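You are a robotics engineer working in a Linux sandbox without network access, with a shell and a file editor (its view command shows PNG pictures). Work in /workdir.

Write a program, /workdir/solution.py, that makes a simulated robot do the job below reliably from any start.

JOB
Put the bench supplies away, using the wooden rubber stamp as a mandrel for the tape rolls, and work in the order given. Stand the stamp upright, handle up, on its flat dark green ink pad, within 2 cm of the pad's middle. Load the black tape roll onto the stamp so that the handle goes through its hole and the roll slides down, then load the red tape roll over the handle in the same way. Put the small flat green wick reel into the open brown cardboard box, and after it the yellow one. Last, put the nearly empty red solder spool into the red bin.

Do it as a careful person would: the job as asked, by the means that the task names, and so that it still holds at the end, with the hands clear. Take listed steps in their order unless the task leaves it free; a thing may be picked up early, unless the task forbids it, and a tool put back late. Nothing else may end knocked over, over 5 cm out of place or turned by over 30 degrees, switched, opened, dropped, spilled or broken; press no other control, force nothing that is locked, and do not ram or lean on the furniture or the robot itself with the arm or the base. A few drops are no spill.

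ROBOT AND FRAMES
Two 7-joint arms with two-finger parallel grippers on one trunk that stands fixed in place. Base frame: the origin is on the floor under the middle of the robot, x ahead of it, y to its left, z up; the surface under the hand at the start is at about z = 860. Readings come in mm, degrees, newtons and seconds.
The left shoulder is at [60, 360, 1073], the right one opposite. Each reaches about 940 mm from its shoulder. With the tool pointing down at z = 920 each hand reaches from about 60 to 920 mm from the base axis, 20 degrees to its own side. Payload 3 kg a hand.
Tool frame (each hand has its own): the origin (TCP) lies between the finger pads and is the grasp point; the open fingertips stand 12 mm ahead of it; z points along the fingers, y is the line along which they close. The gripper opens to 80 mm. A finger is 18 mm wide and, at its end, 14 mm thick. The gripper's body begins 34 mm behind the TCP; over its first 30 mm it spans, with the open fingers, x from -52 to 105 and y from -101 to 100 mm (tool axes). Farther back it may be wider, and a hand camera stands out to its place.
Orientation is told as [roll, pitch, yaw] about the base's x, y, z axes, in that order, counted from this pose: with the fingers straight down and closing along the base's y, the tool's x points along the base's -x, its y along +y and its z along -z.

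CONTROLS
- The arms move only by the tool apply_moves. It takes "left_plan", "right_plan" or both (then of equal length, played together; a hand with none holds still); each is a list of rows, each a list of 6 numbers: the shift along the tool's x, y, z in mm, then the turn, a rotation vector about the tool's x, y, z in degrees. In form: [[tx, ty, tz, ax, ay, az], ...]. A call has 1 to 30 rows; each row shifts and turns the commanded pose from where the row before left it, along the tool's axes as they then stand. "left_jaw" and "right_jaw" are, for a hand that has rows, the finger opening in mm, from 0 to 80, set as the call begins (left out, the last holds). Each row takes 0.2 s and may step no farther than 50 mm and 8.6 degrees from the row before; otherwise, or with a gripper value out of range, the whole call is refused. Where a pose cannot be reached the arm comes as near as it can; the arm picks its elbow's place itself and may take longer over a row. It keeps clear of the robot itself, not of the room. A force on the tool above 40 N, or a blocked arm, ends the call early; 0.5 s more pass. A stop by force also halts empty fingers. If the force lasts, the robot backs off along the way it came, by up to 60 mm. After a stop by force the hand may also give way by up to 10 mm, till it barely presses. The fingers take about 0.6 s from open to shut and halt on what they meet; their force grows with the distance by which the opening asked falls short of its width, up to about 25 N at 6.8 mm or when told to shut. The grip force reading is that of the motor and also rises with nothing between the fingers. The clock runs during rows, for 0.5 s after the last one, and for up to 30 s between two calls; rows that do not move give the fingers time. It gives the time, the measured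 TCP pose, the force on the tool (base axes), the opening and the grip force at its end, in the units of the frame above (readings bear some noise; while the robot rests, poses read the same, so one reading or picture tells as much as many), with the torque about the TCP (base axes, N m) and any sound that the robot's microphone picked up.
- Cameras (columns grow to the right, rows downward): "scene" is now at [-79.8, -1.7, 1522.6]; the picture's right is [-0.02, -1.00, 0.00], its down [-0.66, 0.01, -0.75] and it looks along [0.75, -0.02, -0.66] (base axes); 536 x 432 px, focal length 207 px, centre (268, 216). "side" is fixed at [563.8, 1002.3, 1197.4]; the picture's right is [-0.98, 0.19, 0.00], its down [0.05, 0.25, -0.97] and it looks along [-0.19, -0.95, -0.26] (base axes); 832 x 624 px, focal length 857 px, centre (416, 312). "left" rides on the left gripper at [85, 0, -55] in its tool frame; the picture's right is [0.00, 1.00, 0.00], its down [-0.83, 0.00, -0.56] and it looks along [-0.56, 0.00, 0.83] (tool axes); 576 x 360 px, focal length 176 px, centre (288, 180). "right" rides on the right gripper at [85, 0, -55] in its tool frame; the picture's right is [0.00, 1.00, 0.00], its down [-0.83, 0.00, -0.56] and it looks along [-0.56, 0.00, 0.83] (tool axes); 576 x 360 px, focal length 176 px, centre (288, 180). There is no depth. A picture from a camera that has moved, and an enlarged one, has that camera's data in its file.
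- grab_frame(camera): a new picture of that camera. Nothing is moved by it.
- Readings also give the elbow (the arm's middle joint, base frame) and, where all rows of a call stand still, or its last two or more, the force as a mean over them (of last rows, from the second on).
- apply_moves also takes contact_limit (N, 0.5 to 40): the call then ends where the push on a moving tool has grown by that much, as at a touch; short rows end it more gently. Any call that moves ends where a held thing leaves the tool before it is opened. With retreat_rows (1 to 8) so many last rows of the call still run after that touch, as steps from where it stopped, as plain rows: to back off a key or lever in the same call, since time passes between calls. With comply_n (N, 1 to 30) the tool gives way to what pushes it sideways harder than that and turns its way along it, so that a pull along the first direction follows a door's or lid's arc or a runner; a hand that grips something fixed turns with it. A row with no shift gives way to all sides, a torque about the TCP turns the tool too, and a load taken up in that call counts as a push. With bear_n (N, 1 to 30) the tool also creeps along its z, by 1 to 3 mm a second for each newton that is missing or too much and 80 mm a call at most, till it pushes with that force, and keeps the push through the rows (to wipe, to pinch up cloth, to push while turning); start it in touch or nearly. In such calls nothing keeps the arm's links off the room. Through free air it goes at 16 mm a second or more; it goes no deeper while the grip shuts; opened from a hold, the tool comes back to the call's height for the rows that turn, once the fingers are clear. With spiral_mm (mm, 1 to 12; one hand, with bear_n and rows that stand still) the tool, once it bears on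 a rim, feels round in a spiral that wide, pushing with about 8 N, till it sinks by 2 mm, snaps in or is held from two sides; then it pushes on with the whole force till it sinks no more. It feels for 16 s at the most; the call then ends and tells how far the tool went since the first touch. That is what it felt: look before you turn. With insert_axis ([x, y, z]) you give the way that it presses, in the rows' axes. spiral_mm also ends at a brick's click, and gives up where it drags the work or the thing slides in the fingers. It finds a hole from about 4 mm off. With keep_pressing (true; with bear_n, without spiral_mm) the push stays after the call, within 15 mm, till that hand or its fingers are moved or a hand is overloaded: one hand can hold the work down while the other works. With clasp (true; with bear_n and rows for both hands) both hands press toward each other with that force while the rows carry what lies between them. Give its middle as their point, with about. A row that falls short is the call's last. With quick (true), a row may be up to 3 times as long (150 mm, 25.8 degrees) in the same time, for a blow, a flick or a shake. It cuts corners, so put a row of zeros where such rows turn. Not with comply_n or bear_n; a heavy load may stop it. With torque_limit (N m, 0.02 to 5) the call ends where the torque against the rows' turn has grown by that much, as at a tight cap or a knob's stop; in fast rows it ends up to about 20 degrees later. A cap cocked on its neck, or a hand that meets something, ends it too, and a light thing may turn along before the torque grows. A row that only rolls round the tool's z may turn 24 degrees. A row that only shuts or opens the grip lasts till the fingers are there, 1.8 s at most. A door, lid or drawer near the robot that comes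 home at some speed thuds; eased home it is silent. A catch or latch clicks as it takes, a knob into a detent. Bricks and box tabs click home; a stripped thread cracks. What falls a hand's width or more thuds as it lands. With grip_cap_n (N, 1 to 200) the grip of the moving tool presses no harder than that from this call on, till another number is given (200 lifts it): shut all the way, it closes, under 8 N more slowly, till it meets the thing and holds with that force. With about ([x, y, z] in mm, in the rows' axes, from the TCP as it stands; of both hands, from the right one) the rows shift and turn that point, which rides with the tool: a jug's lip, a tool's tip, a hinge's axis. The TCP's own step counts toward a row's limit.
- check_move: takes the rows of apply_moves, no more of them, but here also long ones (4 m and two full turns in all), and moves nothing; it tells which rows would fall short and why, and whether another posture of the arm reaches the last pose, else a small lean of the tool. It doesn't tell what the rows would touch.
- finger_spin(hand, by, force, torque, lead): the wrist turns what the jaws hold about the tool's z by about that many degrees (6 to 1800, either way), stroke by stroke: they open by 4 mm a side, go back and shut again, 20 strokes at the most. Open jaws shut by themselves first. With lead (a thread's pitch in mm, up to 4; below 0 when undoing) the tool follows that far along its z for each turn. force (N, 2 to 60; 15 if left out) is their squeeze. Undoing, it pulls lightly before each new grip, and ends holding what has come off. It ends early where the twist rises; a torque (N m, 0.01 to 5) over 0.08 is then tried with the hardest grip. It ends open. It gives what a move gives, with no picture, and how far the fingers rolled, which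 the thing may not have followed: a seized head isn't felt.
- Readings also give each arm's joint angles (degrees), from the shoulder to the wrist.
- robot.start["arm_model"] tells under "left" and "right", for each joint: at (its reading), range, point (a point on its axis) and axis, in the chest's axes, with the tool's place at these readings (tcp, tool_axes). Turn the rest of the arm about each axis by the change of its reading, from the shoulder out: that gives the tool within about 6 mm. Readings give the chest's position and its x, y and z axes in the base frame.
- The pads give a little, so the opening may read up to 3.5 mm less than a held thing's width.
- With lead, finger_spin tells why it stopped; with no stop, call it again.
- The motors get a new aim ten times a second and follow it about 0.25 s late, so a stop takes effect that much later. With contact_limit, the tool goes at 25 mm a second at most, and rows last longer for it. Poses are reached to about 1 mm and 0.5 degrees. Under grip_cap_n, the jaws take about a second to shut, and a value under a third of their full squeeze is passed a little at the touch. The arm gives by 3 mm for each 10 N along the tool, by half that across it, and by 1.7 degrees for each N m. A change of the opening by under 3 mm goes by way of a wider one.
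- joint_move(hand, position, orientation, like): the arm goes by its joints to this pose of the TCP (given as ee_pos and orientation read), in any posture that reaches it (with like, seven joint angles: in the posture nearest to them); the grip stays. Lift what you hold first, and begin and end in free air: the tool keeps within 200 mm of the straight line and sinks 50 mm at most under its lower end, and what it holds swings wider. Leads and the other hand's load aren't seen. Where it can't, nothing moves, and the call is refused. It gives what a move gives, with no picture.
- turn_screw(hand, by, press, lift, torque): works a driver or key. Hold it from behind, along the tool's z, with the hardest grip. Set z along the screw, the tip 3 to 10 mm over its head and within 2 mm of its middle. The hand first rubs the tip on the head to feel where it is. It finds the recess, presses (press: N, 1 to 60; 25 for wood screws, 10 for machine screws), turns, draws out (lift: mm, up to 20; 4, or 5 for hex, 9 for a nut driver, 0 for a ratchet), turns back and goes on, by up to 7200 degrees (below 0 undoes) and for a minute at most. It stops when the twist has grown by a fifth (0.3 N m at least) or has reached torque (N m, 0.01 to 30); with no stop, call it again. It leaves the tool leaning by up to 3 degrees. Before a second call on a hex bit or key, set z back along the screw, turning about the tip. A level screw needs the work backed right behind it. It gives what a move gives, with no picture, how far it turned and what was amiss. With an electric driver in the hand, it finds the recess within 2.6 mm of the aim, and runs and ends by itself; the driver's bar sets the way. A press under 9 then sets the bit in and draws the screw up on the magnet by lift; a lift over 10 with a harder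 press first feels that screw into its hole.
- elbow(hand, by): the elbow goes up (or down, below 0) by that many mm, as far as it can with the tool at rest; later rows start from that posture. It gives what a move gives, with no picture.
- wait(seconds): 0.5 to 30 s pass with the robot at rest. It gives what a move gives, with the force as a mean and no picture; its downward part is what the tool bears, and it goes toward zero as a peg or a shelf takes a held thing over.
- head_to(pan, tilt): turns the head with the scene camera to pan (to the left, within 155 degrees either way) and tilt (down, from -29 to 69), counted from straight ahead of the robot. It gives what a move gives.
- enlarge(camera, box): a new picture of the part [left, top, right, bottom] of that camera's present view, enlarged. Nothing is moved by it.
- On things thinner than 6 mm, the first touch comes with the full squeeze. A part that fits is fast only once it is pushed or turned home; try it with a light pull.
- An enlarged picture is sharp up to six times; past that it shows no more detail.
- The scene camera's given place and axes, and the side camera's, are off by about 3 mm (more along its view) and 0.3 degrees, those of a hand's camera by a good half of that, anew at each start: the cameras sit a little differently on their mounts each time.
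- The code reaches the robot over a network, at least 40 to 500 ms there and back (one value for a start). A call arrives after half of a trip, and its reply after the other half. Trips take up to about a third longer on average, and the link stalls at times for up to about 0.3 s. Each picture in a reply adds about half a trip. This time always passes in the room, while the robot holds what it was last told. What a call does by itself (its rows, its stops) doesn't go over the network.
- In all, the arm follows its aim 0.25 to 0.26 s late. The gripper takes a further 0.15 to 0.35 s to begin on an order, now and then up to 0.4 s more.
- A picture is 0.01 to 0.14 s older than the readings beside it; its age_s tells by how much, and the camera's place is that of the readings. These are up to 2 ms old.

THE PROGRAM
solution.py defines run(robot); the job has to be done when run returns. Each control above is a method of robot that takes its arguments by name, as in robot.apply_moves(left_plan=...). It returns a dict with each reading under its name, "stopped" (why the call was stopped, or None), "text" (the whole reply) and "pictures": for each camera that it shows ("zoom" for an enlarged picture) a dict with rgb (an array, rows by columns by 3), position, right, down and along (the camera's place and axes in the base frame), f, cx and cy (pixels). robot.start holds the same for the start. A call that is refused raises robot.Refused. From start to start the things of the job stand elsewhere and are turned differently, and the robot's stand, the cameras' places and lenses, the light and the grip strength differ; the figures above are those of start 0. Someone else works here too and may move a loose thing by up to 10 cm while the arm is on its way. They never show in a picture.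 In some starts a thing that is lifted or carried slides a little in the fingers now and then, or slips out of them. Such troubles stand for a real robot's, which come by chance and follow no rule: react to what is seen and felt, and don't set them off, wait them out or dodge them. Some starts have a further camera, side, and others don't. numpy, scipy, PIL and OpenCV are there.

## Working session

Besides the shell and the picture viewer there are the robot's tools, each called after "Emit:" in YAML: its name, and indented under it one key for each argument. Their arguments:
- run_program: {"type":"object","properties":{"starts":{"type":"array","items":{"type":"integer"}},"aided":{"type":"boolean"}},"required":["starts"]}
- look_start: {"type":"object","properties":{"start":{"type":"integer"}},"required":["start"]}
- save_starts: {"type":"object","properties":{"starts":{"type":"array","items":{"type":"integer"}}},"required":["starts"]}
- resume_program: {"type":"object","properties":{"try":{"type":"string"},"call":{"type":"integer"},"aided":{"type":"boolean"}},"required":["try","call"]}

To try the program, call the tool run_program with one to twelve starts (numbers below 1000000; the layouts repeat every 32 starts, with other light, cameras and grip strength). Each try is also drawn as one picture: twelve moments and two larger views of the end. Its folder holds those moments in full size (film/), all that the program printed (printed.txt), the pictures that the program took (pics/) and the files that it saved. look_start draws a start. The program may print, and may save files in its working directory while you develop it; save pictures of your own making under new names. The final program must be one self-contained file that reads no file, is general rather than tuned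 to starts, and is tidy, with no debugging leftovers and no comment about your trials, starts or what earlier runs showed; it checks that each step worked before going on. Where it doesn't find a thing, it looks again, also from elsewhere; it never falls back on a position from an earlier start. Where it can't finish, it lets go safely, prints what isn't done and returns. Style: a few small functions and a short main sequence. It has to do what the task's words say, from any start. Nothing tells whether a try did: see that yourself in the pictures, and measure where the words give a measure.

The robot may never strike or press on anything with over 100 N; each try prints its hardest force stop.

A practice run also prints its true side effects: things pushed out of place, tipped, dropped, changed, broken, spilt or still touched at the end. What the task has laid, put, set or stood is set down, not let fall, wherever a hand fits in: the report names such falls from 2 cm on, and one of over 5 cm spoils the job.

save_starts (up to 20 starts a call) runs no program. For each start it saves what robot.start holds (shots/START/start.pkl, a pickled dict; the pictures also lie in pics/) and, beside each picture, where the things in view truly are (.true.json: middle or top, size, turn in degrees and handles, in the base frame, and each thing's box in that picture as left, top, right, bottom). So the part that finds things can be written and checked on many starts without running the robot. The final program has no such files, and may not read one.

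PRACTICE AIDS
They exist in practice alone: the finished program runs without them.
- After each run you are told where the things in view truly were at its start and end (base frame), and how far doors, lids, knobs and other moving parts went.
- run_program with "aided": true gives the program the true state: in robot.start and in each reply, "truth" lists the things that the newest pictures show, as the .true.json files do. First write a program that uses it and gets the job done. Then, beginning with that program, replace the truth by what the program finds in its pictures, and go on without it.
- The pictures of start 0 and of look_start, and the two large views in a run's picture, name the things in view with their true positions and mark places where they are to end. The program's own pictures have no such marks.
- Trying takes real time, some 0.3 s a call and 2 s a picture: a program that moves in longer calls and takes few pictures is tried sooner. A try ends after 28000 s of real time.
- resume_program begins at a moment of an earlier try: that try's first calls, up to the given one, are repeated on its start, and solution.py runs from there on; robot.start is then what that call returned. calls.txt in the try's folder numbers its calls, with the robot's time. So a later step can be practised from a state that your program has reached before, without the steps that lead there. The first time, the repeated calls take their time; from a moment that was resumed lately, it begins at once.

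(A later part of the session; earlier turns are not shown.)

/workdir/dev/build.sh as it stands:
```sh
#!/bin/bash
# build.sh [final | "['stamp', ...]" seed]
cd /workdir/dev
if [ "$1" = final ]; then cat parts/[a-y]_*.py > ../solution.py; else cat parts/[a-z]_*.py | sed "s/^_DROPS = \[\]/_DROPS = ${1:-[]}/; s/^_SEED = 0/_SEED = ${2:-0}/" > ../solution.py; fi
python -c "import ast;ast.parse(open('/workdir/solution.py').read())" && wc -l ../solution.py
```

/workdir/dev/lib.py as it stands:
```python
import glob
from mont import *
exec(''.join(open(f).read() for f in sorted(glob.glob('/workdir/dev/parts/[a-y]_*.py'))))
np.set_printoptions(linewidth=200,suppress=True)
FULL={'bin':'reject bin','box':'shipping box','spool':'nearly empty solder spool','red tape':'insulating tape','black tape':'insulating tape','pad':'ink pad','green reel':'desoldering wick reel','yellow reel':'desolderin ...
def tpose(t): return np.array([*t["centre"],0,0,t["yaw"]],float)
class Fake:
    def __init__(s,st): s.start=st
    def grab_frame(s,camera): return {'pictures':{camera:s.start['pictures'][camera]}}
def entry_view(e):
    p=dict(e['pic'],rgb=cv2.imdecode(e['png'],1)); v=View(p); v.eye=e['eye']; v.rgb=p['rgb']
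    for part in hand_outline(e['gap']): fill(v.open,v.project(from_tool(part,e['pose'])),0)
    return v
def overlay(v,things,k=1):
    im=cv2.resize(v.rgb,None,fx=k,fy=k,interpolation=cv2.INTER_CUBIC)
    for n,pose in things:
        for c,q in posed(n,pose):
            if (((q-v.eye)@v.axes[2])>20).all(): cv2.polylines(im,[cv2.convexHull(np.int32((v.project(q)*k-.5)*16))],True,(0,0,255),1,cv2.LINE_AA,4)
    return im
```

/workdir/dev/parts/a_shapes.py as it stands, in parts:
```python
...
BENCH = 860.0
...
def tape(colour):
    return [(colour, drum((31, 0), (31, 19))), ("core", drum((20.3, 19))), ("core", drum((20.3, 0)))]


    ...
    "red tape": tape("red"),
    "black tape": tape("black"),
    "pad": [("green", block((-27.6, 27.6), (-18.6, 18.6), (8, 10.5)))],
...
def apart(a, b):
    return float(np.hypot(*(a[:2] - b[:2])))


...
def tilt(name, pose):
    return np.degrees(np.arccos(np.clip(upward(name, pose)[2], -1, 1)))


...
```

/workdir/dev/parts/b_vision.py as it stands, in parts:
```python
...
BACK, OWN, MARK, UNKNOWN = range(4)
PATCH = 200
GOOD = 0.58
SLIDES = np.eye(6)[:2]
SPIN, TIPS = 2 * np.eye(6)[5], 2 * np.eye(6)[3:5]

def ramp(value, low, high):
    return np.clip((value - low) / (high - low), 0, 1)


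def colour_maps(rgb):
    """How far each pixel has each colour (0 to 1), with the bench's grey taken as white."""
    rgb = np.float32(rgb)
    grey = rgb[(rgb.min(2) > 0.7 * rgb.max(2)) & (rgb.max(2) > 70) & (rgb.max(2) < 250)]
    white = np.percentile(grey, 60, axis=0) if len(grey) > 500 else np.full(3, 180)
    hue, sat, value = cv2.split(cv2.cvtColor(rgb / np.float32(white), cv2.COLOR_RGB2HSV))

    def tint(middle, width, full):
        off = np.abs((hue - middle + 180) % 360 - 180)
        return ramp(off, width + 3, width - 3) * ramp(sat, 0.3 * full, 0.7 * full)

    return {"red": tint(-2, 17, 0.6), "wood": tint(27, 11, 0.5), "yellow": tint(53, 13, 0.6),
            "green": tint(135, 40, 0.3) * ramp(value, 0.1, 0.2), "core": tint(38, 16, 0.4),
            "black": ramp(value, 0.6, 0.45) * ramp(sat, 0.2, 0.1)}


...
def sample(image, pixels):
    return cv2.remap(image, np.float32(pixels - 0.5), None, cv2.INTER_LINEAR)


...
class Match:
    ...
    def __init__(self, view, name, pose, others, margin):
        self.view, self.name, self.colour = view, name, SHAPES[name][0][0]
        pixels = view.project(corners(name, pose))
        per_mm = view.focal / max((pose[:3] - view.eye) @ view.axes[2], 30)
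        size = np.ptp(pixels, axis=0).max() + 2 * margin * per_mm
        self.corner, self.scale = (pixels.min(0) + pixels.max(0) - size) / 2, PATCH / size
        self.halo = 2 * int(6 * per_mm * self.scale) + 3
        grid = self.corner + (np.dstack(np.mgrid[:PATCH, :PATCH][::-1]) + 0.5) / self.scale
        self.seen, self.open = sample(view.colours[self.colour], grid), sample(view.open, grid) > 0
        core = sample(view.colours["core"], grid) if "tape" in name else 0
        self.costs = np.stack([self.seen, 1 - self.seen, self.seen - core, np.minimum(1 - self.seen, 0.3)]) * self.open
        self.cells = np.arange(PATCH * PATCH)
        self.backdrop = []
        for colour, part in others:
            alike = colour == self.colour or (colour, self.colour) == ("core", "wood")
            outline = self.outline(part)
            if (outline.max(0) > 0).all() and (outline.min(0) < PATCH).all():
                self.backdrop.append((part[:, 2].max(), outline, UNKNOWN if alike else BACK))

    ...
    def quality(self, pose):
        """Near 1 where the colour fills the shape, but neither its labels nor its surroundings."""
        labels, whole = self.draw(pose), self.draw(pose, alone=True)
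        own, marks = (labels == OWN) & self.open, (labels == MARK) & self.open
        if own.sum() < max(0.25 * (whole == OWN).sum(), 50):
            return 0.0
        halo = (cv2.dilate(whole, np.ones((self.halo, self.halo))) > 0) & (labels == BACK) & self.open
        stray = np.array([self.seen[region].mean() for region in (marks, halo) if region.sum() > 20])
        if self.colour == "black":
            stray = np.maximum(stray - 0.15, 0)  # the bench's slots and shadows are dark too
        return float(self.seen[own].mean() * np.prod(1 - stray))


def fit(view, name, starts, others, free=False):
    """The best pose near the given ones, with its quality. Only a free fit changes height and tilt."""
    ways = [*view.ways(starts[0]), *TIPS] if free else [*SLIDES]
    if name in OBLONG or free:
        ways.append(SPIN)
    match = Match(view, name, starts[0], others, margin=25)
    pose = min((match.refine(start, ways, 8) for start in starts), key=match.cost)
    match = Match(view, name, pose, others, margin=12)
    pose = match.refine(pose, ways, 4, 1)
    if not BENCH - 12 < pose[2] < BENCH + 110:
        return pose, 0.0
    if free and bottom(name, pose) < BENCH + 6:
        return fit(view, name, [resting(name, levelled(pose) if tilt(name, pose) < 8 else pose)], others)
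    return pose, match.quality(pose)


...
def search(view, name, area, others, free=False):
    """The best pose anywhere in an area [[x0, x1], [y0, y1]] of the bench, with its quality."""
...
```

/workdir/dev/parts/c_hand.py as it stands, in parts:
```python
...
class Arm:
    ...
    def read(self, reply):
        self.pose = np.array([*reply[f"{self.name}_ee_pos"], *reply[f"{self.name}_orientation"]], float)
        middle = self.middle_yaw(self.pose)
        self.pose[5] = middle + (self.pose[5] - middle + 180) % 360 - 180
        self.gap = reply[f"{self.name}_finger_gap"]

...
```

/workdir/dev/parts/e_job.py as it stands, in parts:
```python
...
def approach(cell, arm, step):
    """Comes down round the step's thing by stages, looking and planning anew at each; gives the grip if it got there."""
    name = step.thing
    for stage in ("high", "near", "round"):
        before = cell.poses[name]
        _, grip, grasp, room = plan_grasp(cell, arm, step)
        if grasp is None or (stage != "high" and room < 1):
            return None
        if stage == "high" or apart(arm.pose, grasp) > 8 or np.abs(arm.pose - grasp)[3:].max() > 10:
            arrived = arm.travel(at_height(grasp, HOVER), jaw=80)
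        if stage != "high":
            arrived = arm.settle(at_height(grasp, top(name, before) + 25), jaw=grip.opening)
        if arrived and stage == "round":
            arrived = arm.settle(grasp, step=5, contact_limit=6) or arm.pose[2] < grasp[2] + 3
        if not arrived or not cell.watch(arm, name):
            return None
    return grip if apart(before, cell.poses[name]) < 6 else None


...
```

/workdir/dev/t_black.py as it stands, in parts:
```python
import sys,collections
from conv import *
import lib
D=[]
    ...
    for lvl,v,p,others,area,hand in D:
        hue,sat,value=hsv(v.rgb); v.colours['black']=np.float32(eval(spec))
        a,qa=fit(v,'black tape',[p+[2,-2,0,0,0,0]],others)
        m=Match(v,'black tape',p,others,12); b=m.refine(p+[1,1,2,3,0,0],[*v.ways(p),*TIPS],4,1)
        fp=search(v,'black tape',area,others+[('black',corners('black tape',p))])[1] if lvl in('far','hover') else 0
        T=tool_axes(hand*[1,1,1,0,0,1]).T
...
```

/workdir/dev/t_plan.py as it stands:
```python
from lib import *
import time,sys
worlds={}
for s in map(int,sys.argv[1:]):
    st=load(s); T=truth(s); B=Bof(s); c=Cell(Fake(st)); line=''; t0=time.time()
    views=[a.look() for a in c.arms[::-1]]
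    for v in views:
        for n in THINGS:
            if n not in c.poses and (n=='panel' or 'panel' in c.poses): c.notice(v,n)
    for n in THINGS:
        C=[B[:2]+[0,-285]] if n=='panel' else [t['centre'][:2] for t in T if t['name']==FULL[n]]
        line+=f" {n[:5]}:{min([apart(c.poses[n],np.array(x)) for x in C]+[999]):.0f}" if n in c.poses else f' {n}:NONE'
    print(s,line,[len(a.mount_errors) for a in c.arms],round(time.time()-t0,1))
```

View /workdir/dev/m1.png

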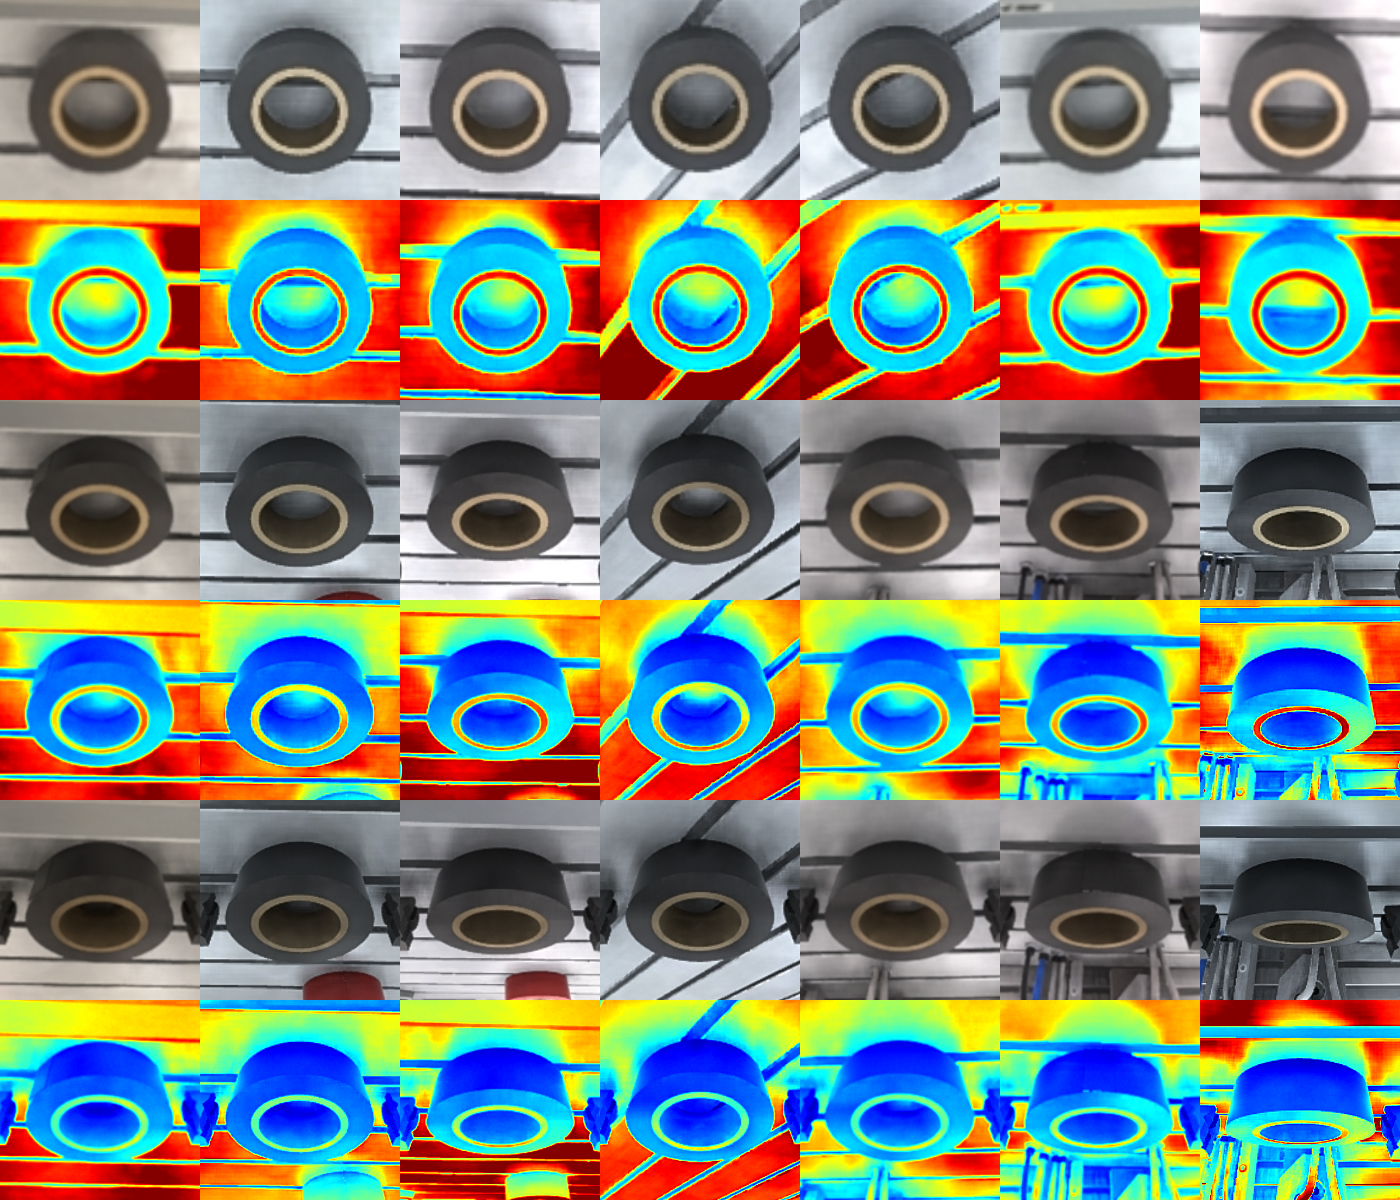

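View /workdir/dev/m2.png

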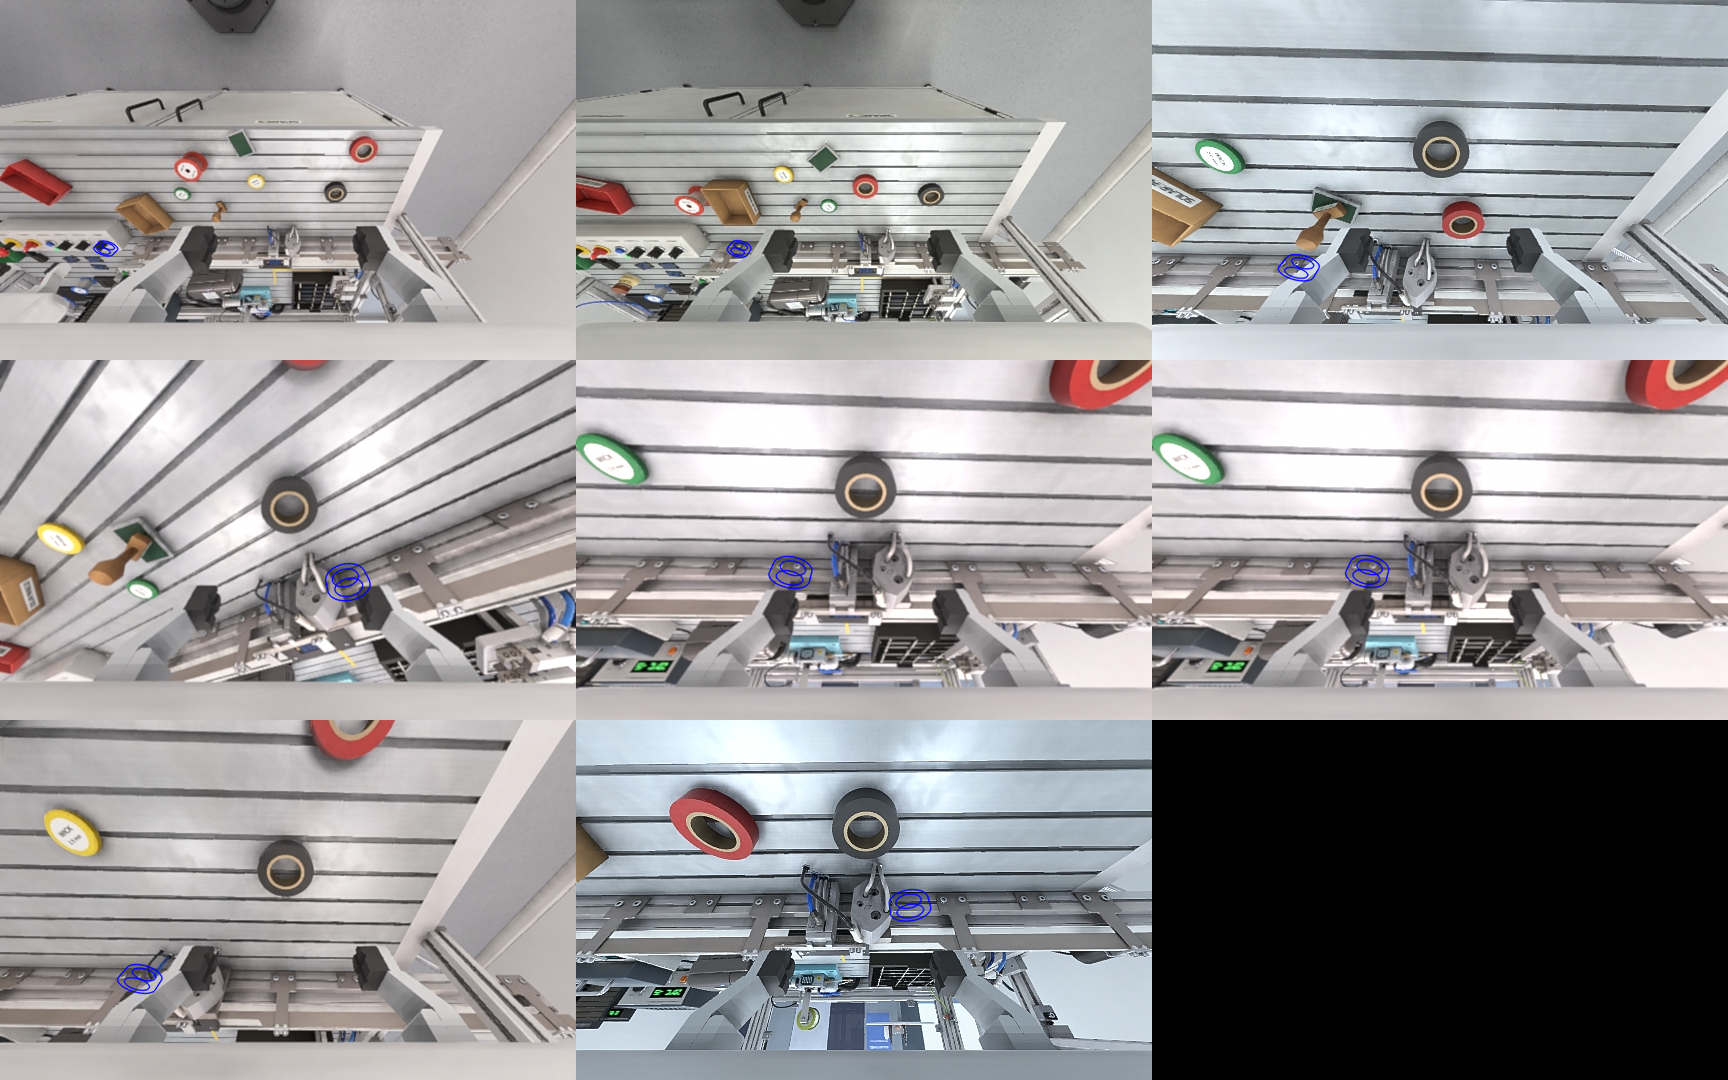

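```bash
cd /workdir/dev; cat > ed.py <<'EOF'
def sub(p,a,b):
    p='/workdir/dev/parts/'+p; s=open(p).read(); assert s.count(a)==1,(p,a,s.count(a)); open(p,'w').write(s.replace(a,b))
def between(p,a,b,new):
    p='/workdir/dev/parts/'+p; s=open(p).read(); i=s.index(a); j=s.index(b,i) if b else len(s); open(p,'w').write(s[:i]+new+s[j:])
EOF
python - <<'EOF'
from ed import *
sub('a_shapes.py','"black tape": tape("black")','"black tape": tape("dark")')
sub('b_vision.py','''            "black": ramp(value, 0.6, 0.45) * ramp(sat, 0.2, 0.1)}''','''            "black": ramp(value, 0.6, 0.45) * ramp(sat, 0.2, 0.1),
            "dark": ramp(value, 0.75, 0.55) * ramp(sat, 0.25, 0.15)}''')
between('b_vision.py','        core = sample(view','        self.cells','''        self.core = sample(view.colours["core"], grid) if "tape" in name else 0
        stray = self.seen * (SHADOW if self.colour == "dark" else 1)  # the bench's slots and shadows are dark too
        self.costs = np.stack([stray, 1 - self.seen, self.seen - self.core, np.minimum(1 - self.seen, 0.3)]) * self.open
''')
between('b_vision.py','        halo = (cv2','def fit(','''        if self.colour == "dark":
            return float(self.seen[own].mean() * ramp(self.core[marks].sum(), 0, 0.25 * marks.sum() + 1))
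        halo = (cv2.dilate(whole, np.ones((self.halo, self.halo))) > 0) & (labels == BACK) & self.open
        stray = [self.seen[region].mean() for region in (marks, halo) if region.sum() > 20]
        return float(self.seen[own].mean() * np.prod(1 - np.array(stray)))


''')
sub('b_vision.py','GOOD = 0.58\n','GOOD = 0.58\nSHADOW = 0.35\n')
sub('b_vision.py','''    if not BENCH - 12 < pose[2] < BENCH + 110:
''','''    if not BENCH - 12 < pose[2] < BENCH + 110 or apart(pose, starts[0]) > (70 if free else 40):
''')
EOF
sed -i "s/v.colours\['black'\]=np.float32(eval(spec))/v.colours['dark']=np.float32(eval(spec.split(';')[0])); SHADOW=float(spec.split(';')[1])/; s/('black',corners/('dark',corners/" t_black.py
sed -i 's/^from conv import \*/exec(open("lib.py").read()); exec(open("conv.py").read().replace("from lib import *",""))/; s/^import lib$//' t_black.py
python t_black.py "ramp(value,.75,.55)*ramp(sat,.25,.15);.35" "ramp(value,.75,.55)*ramp(sat,.25,.15);.15" > o1.txt & python t_black.py "ramp(value,.68,.52)*ramp(sat,.25,.15);.35" "ramp(value,.8,.6)*ramp(sat,.25,.15);.15" > o2.txt; wait; cat o1.txt o2.txt
```

```text
ramp(value,.75,.55)*ramp(sat,.25,.15);.35
  far    n22 mean [ 0.1 -0.  -3.2  4.4  8.8] max [ 2.   1.3 10.5 13.  13.2] q [0.72 0.73 0.84] fp [0.25 0.27 0.28]
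  hover  n18 mean [ 0.2 -0.1  0.1 -0.9  4.1] max [1.5 0.8 1.8 6.  7.4] q [0.84 0.88 0.91] fp [0.   0.01 0.02]
  mid    n14 mean [-0.1  0.   1.3 -1.8  1.1] max [2.4 0.6 3.1 3.1 2.8] q [0.93 0.93 0.95] fp [0. 0. 0.]
  low    n14 mean [-1.  -0.1  1.3 -1.7  0.8] max [4.8 0.7 7.1 5.3 3. ] q [0.92 0.93 0.97] fp [0. 0. 0.]
ramp(value,.75,.55)*ramp(sat,.25,.15);.15
  far    n22 mean [ 0.1 -0.1 -4.2  6.3 10.1] max [ 1.9  1.5 13.9 16.3 15. ] q [0.72 0.73 0.84] fp [0.24 0.27 0.29]
  hover  n18 mean [ 0.2 -0.  -0.4 -0.1  4.7] max [1.5 0.8 2.2 5.2 8.6] q [0.84 0.88 0.91] fp [0.   0.01 0.02]
  mid    n14 mean [-0.1 -0.   0.5 -1.2  1.4] max [2.5 0.5 3.  2.5 2.7] q [0.93 0.93 0.95] fp [0. 0. 0.]
  low    n14 mean [-1.1 -0.1 -0.1 -0.9  0.8] max [4.9 0.7 3.1 2.5 1.6] q [0.92 0.93 0.97] fp [0. 0. 0.]
ramp(value,.68,.52)*ramp(sat,.25,.15);.35
  far    n22 mean [ 0.2 -0.1 -3.7  5.8  9.7] max [ 1.9  1.2 11.6 13.6 15.1] q [0.66 0.69 0.81] fp [0.21 0.21 0.26]
  hover  n18 mean [ 0.2 -0.  -0.2 -0.3  4.5] max [1.5 0.6 2.2 5.1 8.3] q [0.82 0.87 0.9 ] fp [0.   0.   0.01]
  mid    n14 mean [-0.1 -0.   0.8 -1.3  1.5] max [2.3 0.6 2.6 2.6 2.4] q [0.91 0.92 0.94] fp [0. 0. 0.]
  low    n14 mean [-1.1 -0.1  0.8 -1.4  0.7] max [4.9 0.7 4.1 3.5 1.5] q [0.89 0.91 0.97] fp [0. 0. 0.]
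ramp(value,.8,.6)*ramp(sat,.25,.15);.15
  far    n22 mean [ 0.1 -0.  -3.5  4.8  9.4] max [ 1.9  1.2 12.2 14.7 13.4] q [0.76 0.78 0.85] fp [0.28 0.29 0.3 ]
  hover  n18 mean [ 0.2 -0.  -0.2 -0.5  4.7] max [1.2 0.7 2.  5.2 9.3] q [0.86 0.89 0.92] fp [0.   0.   0.01]
  mid    n14 mean [-0.1 -0.   0.6 -1.3  1.5] max [2.5 0.6 2.9 2.9 2.9] q [0.93 0.94 0.95] fp [0. 0. 0.]
  low    n14 mean [-1.1 -0.1  0.  -1.   0.8] max [4.9 0.7 3.  2.2 1.5] q [0.95 0.95 0.97] fp [0. 0. 0.]
```

```bash
cd /workdir/dev; python - <<'EOF'
from ed import *
sub('b_vision.py','SHADOW = 0.35\n','')
sub('b_vision.py','(SHADOW if','(0.2 if')
sub('b_vision.py','tilt(name, pose) < 8 else','tilt(name, pose) < 10 else')
sub('e_job.py','''    return grip if apart(before, cell.poses[name]) < 6 else None
''','''    if apart(before, cell.poses[name]) > 7:
        return None
    cell.poses[name] = before  # from so low the view is too flat to measure by
    return grip
''')
EOF
cat > events.py <<'EOF'
import sys,re,glob
for d in sorted(glob.glob(f'/workdir/runs/{sys.argv[1]}_start*'),key=lambda d:int(d.split('start')[1])):
    L=[l.rstrip() for l in open(d+'/printed.txt') if l.strip()]
    if not L: continue
    print('==',d.split('/')[-1],L[-1].strip(),'looks',sum(' look #' in l for l in L),'attempts',sum('> attempt' in l for l in L))
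    step='';look=''
    for i,l in enumerate(L):
        m=re.search(r"> attempt \['([^']*)'",l)
        if m: step=m[1]
        m=re.search(r"look (#\d+)",l)
        if m: look=m[1]
        s=re.sub(r'\s+',' ',l)
        if 'RESULT False' in l or 'left the tool' in l or 'the held' in l or 'EXCEPTION' in l or 'Not ' in l or '> survey' in l and i or '> put_aside' in l or '> make_room' in l or 'passed its' in l or ('notice' in l and ' False ' in l and step) or 'NOTE' in l or 'refused' in l:
            print('  ',step,look,'|',s[:170])
        elif 'notice' in l and step:
            m=re.search(r'ERR \[(.*?)\]',l)
            if m and max(abs(float(x)) for x in m[1].split())>(3.5 if 'held' in l else 5): print('  ',step,look,'| BIGERR',s[:170])
EOF
python t_plan.py 0 2 5 13 16 20; ./build.sh
```

```text
0  panel:NONE bin:NONE box:NONE spool:NONE red tape:NONE black tape:NONE pad:NONE green reel:NONE yellow reel:NONE stamp:NONE [1, 1] 0.8
2  panel:5 bin:1 box:2 spool:1 red t:7 black:3 pad:3 green:1 yello:2 stamp:4 [1, 1] 2.9
5  panel:1 bin:2 box:0 spool:0 red t:2 black:1 pad:1 green reel:NONE yello:1 stamp:2 [1, 1] 4.3
13  panel:NONE bin:NONE box:NONE spool:NONE red tape:NONE black tape:NONE pad:NONE green reel:NONE yellow reel:NONE stamp:NONE [1, 1] 0.9
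16  panel:2 bin:2 box:2 spool:1 red t:3 black:6 pad:1 green:3 yello:4 stamp:1 [1, 1] 5.4
20  panel:3 bin:2 box:4 spool:1 red t:3 black:2 pad:3 green:4 yello:1 stamp:2 [0, 1] 2.7
1024 ../solution.py
```

Emit:
run_program:
  starts: [11,12,13,14]
  aided: true

```text
start 11: the program ran to its end; ended at 1154 s after 733 calls; force stops 0; side effects: insulating tape tipped; insulating tape was dropped, not set down; picture: runs/012_start11/film.png
truly, at the start (base frame, mm): rubber stamp middle [476.0, 27.0, 890.0], turned 119.0 degrees; ink pad middle [661.0, 121.0, 865.0], turned 154.0 degrees; insulating tape middle [640.0, 260.0, 869.0], turned -110.0 degrees; insulating tape middle [477.0, 147.0, 869.0], turned 91.0 degrees; desoldering wick reel middle [694.0, 15.0, 864.0], turned 21.0 degrees; shipping box middle [644.0, -225.0, 880.0], turned -50.0 degrees; desoldering wick reel middle [557.0, -51.0, 864.0], turned -96.0 degrees; nearly empty solder spool middle [603.0, -366.0, 881.0], turned 96.0 degrees; reject bin middle [530.0, -469.0, 877.0], turned 89.0 degrees; belt switch middle [775.0, -345.0, 924.0], turned to 50.0 degrees (shut 0.0, open 100.0); hold-down bar middle [808.0, 191.0, 944.0], slid to -0.1 (shut 0.0, open 14.0); stopper switch middle [775.0, -400.0, 924.0], turned to 0.0 degrees (shut 0.0, open 90.0); clamp switch middle [775.0, -455.0, 924.0], turned to 0.0 degrees (shut 0.0, open 90.0); reset button middle [775.0, -510.0, 917.0], slid to -0.0 (shut 0.0, open 4.0); solar panel middle [872.0, 193.0, 918.0], turned -90.0 degrees; soldering pallet middle [872.0, 193.0, 914.0], turned -90.0 degrees
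truly, at the end (base frame, mm): rubber stamp middle [662.0, 121.0, 900.0], turned 119.0 degrees; ink pad middle [661.0, 121.0, 865.0], turned 154.0 degrees; insulating tape middle [661.0, 122.0, 893.0], turned -59.0 degrees; insulating tape middle [642.0, -18.0, 869.0], turned -48.0 degrees; desoldering wick reel middle [694.0, 15.0, 864.0], turned 21.0 degrees; shipping box middle [644.0, -225.0, 880.0], turned -50.0 degrees; desoldering wick reel middle [557.0, -51.0, 864.0], turned -96.0 degrees; nearly empty solder spool middle [603.0, -366.0, 881.0], turned 96.0 degrees; reject bin middle [530.0, -469.0, 877.0], turned 89.0 degrees; clamp switch middle [775.0, -455.0, 924.0], turned to 0.0 degrees (shut 0.0, open 90.0); reset button middle [775.0, -510.0, 917.0], slid to -0.0 (shut 0.0, open 4.0); stopper switch middle [775.0, -400.0, 924.0], turned to 0.0 degrees (shut 0.0, open 90.0); main switch middle [775.0, -565.0, 923.0], turned to 90.0 degrees (shut 0.0, open 90.0); emergency stop button middle [775.0, -630.0, 939.0], slid to 0.0 (shut 0.0, open 8.0); belt switch middle [775.0, -345.0, 924.0], turned to 50.0 degrees (shut 0.0, open 100.0)
truly, parts that move: belt switch turns from 0 (shut) to 100 (open) degrees: 50 at the start, 50 to 50 on the way, 50 at the end; hold-down bar slides from 0 (shut) to 14 (open) mm: -0.1 at the start, -0.1 to -0.1 on the way, -0.1 at the end; stopper switch turns from 0 (shut) to 90 (open) degrees: 0 at the start, 0 to 0 on the way, 0 at the end; clamp switch turns from 0 (shut) to 90 (open) degrees: 0 at the start, 0 to 0 on the way, 0 at the end; reset button slides from 0 (shut) to 4 (open) mm: -0 at the start, -0 to -0 on the way, -0 at the end; main switch turns from 0 (shut) to 90 (open) degrees: 90 at the start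, 90 to 90 on the way, 90 at the end; emergency stop button slides from 0 (shut) to 8 (open) mm: 0 at the start, 0 to 0 on the way, 0 at the end; dross drawer slides from 0 (shut) to 42 (open) mm: 0 at the start, 0 to 0 on the way, 0 at the end

start 12: the program ran to its end; ended at 1792 s after 979 calls; force stops 0; side effects: none; picture: runs/012_start12/film.png
truly, at the start (base frame, mm): rubber stamp middle [403.0, -125.0, 890.0], turned 90.0 degrees; ink pad middle [635.0, 75.0, 865.0], turned 21.0 degrees; insulating tape middle [434.0, 297.0, 869.0], turned 63.0 degrees; insulating tape middle [433.0, 175.0, 869.0], turned -74.0 degrees; desoldering wick reel middle [503.0, 48.0, 864.0], turned -55.0 degrees; shipping box middle [634.0, -184.0, 880.0], turned -154.0 degrees; desoldering wick reel middle [411.0, 42.0, 864.0], turned -121.0 degrees; nearly empty solder spool middle [473.0, -158.0, 881.0], turned -65.0 degrees; reject bin middle [490.0, -405.0, 877.0], turned -173.0 degrees; belt switch middle [725.0, -345.0, 924.0], turned to 50.0 degrees (shut 0.0, open 100.0); hold-down bar middle [758.0, 191.0, 944.0], slid to -0.1 (shut 0.0, open 14.0); stopper switch middle [725.0, -400.0, 924.0], turned to 0.0 degrees (shut 0.0, open 90.0); clamp switch middle [725.0, -455.0, 924.0], turned to 0.0 degrees (shut 0.0, open 90.0); solar panel middle [822.0, 193.0, 918.0], turned -90.0 degrees; soldering pallet middle [822.0, 193.0, 914.0], turned -90.0 degrees; reset button middle [725.0, -510.0, 917.0], slid to -0.0 (shut 0.0, open 4.0)
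truly, at the end (base frame, mm): rubber stamp middle [634.0, 71.0, 900.0], turned -94.0 degrees; ink pad middle [635.0, 75.0, 865.0], turned 21.0 degrees; insulating tape middle [582.0, -22.0, 869.0], turned -70.0 degrees; insulating tape middle [600.0, 179.0, 869.0], turned 167.0 degrees; desoldering wick reel middle [503.0, 48.0, 864.0], turned -55.0 degrees; shipping box middle [634.0, -184.0, 880.0], turned -154.0 degrees; desoldering wick reel middle [411.0, 42.0, 864.0], turned -121.0 degrees; nearly empty solder spool middle [473.0, -158.0, 881.0], turned -65.0 degrees; reject bin middle [490.0, -405.0, 877.0], turned -173.0 degrees; clamp switch middle [725.0, -455.0, 924.0], turned to 0.0 degrees (shut 0.0, open 90.0); reset button middle [725.0, -510.0, 917.0], slid to -0.0 (shut 0.0, open 4.0); stopper switch middle [725.0, -400.0, 924.0], turned to 0.0 degrees (shut 0.0, open 90.0); main switch middle [725.0, -565.0, 923.0], turned to 90.0 degrees (shut 0.0, open 90.0); emergency stop button middle [725.0, -630.0, 939.0], slid to 0.0 (shut 0.0, open 8.0); belt switch middle [725.0, -345.0, 924.0], turned to 50.0 degrees (shut 0.0, open 100.0)
truly, parts that move: belt switch turns from 0 (shut) to 100 (open) degrees: 50 at the start, 50 to 50 on the way, 50 at the end; hold-down bar slides from 0 (shut) to 14 (open) mm: -0.1 at the start, -0.1 to -0.1 on the way, -0.1 at the end; stopper switch turns from 0 (shut) to 90 (open) degrees: 0 at the start, 0 to 0 on the way, 0 at the end; clamp switch turns from 0 (shut) to 90 (open) degrees: 0 at the start, 0 to 0 on the way, 0 at the end; reset button slides from 0 (shut) to 4 (open) mm: -0 at the start, -0 to -0 on the way, -0 at the end; main switch turns from 0 (shut) to 90 (open) degrees: 90 at the start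, 90 to 90 on the way, 90 at the end; emergency stop button slides from 0 (shut) to 8 (open) mm: 0 at the start, 0 to 0 on the way, 0 at the end; dross drawer slides from 0 (shut) to 42 (open) mm: 0 at the start, 0 to 0 on the way, 0 at the end

start 13: the program ran to its end; ended at 1118 s after 839 calls; force stops 0; side effects: none; picture: runs/012_start13/film.png
truly, at the start (base frame, mm): rubber stamp middle [479.0, 210.0, 890.0], turned -91.0 degrees; ink pad middle [695.0, 72.0, 865.0], turned -112.0 degrees; insulating tape middle [605.0, 161.0, 869.0], turned 161.0 degrees; insulating tape middle [694.0, -20.0, 869.0], turned 175.0 degrees; desoldering wick reel middle [558.0, -78.0, 864.0], turned 43.0 degrees; shipping box middle [515.0, -223.0, 880.0], turned -22.0 degrees; desoldering wick reel middle [467.0, 13.0, 864.0], turned -75.0 degrees; nearly empty solder spool middle [596.0, -357.0, 881.0], turned -80.0 degrees; reject bin middle [549.0, -466.0, 877.0], turned -95.0 degrees; hold-down bar middle [808.0, 141.0, 944.0], slid to -0.1 (shut 0.0, open 14.0); belt switch middle [775.0, -395.0, 924.0], turned to 50.0 degrees (shut 0.0, open 100.0); solar panel middle [872.0, 143.0, 918.0], turned -90.0 degrees; soldering pallet middle [872.0, 143.0, 914.0], turned -90.0 degrees; stopper switch middle [775.0, -450.0, 924.0], turned to 0.0 degrees (shut 0.0, open 90.0); clamp switch middle [775.0, -505.0, 924.0], turned to 0.0 degrees (shut 0.0, open 90.0)
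truly, at the end (base frame, mm): rubber stamp middle [695.0, 73.0, 900.0], turned -99.0 degrees; ink pad middle [695.0, 72.0, 865.0], turned -112.0 degrees; insulating tape middle [610.0, 108.0, 869.0], turned 163.0 degrees; insulating tape middle [672.0, -30.0, 869.0], turned -77.0 degrees; desoldering wick reel middle [558.0, -78.0, 864.0], turned 43.0 degrees; shipping box middle [515.0, -223.0, 880.0], turned -22.0 degrees; desoldering wick reel middle [467.0, 13.0, 864.0], turned -75.0 degrees; nearly empty solder spool middle [596.0, -357.0, 881.0], turned -80.0 degrees; reject bin middle [549.0, -466.0, 877.0], turned -95.0 degrees; clamp switch middle [775.0, -505.0, 924.0], turned to 0.0 degrees (shut 0.0, open 90.0); stopper switch middle [775.0, -450.0, 924.0], turned to 0.0 degrees (shut 0.0, open 90.0); belt switch middle [775.0, -395.0, 924.0], turned to 50.0 degrees (shut 0.0, open 100.0); reset button middle [775.0, -560.0, 917.0], slid to -0.0 (shut 0.0, open 4.0); main switch middle [775.0, -615.0, 923.0], turned to 90.0 degrees (shut 0.0, open 90.0)
truly, parts that move: hold-down bar slides from 0 (shut) to 14 (open) mm: -0.1 at the start, -0.1 to -0.1 on the way, -0.1 at the end; belt switch turns from 0 (shut) to 100 (open) degrees: 50 at the start, 50 to 50 on the way, 50 at the end; stopper switch turns from 0 (shut) to 90 (open) degrees: 0 at the start, 0 to 0 on the way, 0 at the end; clamp switch turns from 0 (shut) to 90 (open) degrees: 0 at the start, 0 to 0 on the way, 0 at the end; reset button slides from 0 (shut) to 4 (open) mm: -0 at the start, -0 to -0 on the way, -0 at the end; main switch turns from 0 (shut) to 90 (open) degrees: 90 at the start, 90 to 90 on the way, 90 at the end; spares cupboard door turns from 0 (shut) to 110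 (open) degrees: 0 at the start, 0 to 0 on the way, 0 at the end; dross drawer slides from 0 (shut) to 42 (open) mm: 0 at the start, 0 to 0 on the way, 0 at the end

start 14: the program ran to its end; ended at 1172 s after 555 calls; force stops 0; side effects: insulating tape tipped; insulating tape was dropped, not set down; picture: runs/012_start14/film.png
truly, at the start (base frame, mm): rubber stamp middle [644.0, 26.0, 890.0], turned -64.0 degrees; ink pad middle [570.0, 58.0, 865.0], turned 148.0 degrees; insulating tape middle [609.0, 219.0, 869.0], turned 69.0 degrees; insulating tape middle [501.0, 409.0, 869.0], turned -108.0 degrees; desoldering wick reel middle [494.0, -129.0, 864.0], turned 47.0 degrees; shipping box middle [590.0, -379.0, 880.0], turned 50.0 degrees; desoldering wick reel middle [529.0, -245.0, 864.0], turned -166.0 degrees; nearly empty solder spool middle [450.0, -341.0, 881.0], turned 171.0 degrees; reject bin middle [430.0, -479.0, 877.0], turned -161.0 degrees; hold-down bar middle [758.0, 191.0, 944.0], slid to -0.1 (shut 0.0, open 14.0); solar panel middle [822.0, 193.0, 918.0], turned -90.0 degrees; soldering pallet middle [822.0, 193.0, 914.0], turned -90.0 degrees; belt switch middle [725.0, -345.0, 924.0], turned to 50.0 degrees (shut 0.0, open 100.0); stopper switch middle [725.0, -400.0, 924.0], turned to 0.0 degrees (shut 0.0, open 90.0); clamp switch middle [725.0, -455.0, 924.0], turned to 0.0 degrees (shut 0.0, open 90.0)
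truly, at the end (base frame, mm): rubber stamp middle [571.0, 58.0, 900.0], turned -67.0 degrees; ink pad middle [570.0, 58.0, 865.0], turned 148.0 degrees; insulating tape middle [522.0, -22.0, 869.0], turned 39.0 degrees; insulating tape middle [661.0, -2.0, 869.0], turned 107.0 degrees; desoldering wick reel middle [494.0, -129.0, 864.0], turned 47.0 degrees; shipping box middle [590.0, -379.0, 880.0], turned 50.0 degrees; desoldering wick reel middle [529.0, -245.0, 864.0], turned -166.0 degrees; nearly empty solder spool middle [450.0, -341.0, 881.0], turned 171.0 degrees; reject bin middle [430.0, -479.0, 877.0], turned -161.0 degrees; hold-down bar middle [758.0, 191.0, 944.0], slid to -0.1 (shut 0.0, open 14.0); stopper rod middle [771.0, 256.0, 917.0], slid to -0.0 (shut 0.0, open 28.0); solar panel middle [822.0, 193.0, 918.0], turned -90.0 degrees; soldering pallet middle [822.0, 193.0, 914.0], turned -90.0 degrees; clamp switch middle [725.0, -455.0, 924.0], turned to 0.0 degrees (shut 0.0, open 90.0); reset button middle [725.0, -510.0, 917.0], slid to -0.0 (shut 0.0, open 4.0); stopper switch middle [725.0, -400.0, 924.0], turned to 0.0 degrees (shut 0.0, open 90.0)
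truly, parts that move: hold-down bar slides from 0 (shut) to 14 (open) mm: -0.1 at the start, -0.1 to -0.1 on the way, -0.1 at the end; belt switch turns from 0 (shut) to 100 (open) degrees: 50 at the start, 50 to 50 on the way, 50 at the end; stopper switch turns from 0 (shut) to 90 (open) degrees: 0 at the start, 0 to 0 on the way, 0 at the end; clamp switch turns from 0 (shut) to 90 (open) degrees: 0 at the start, 0 to 0 on the way, 0 at the end; reset button slides from 0 (shut) to 4 (open) mm: -0 at the start, -0 to -0 on the way, -0 at the end; main switch turns from 0 (shut) to 90 (open) degrees: 90 at the start, 90 to 90 on the way, 90 at the end; emergency stop button slides from 0 (shut) to 8 (open) mm: 0 at the start, 0 to 0 on the way, 0 at the end; dross drawer slides from 0 (shut) to 42 (open) mm: 0 at the start, 0 to 0 on the way, 0 at the end
```

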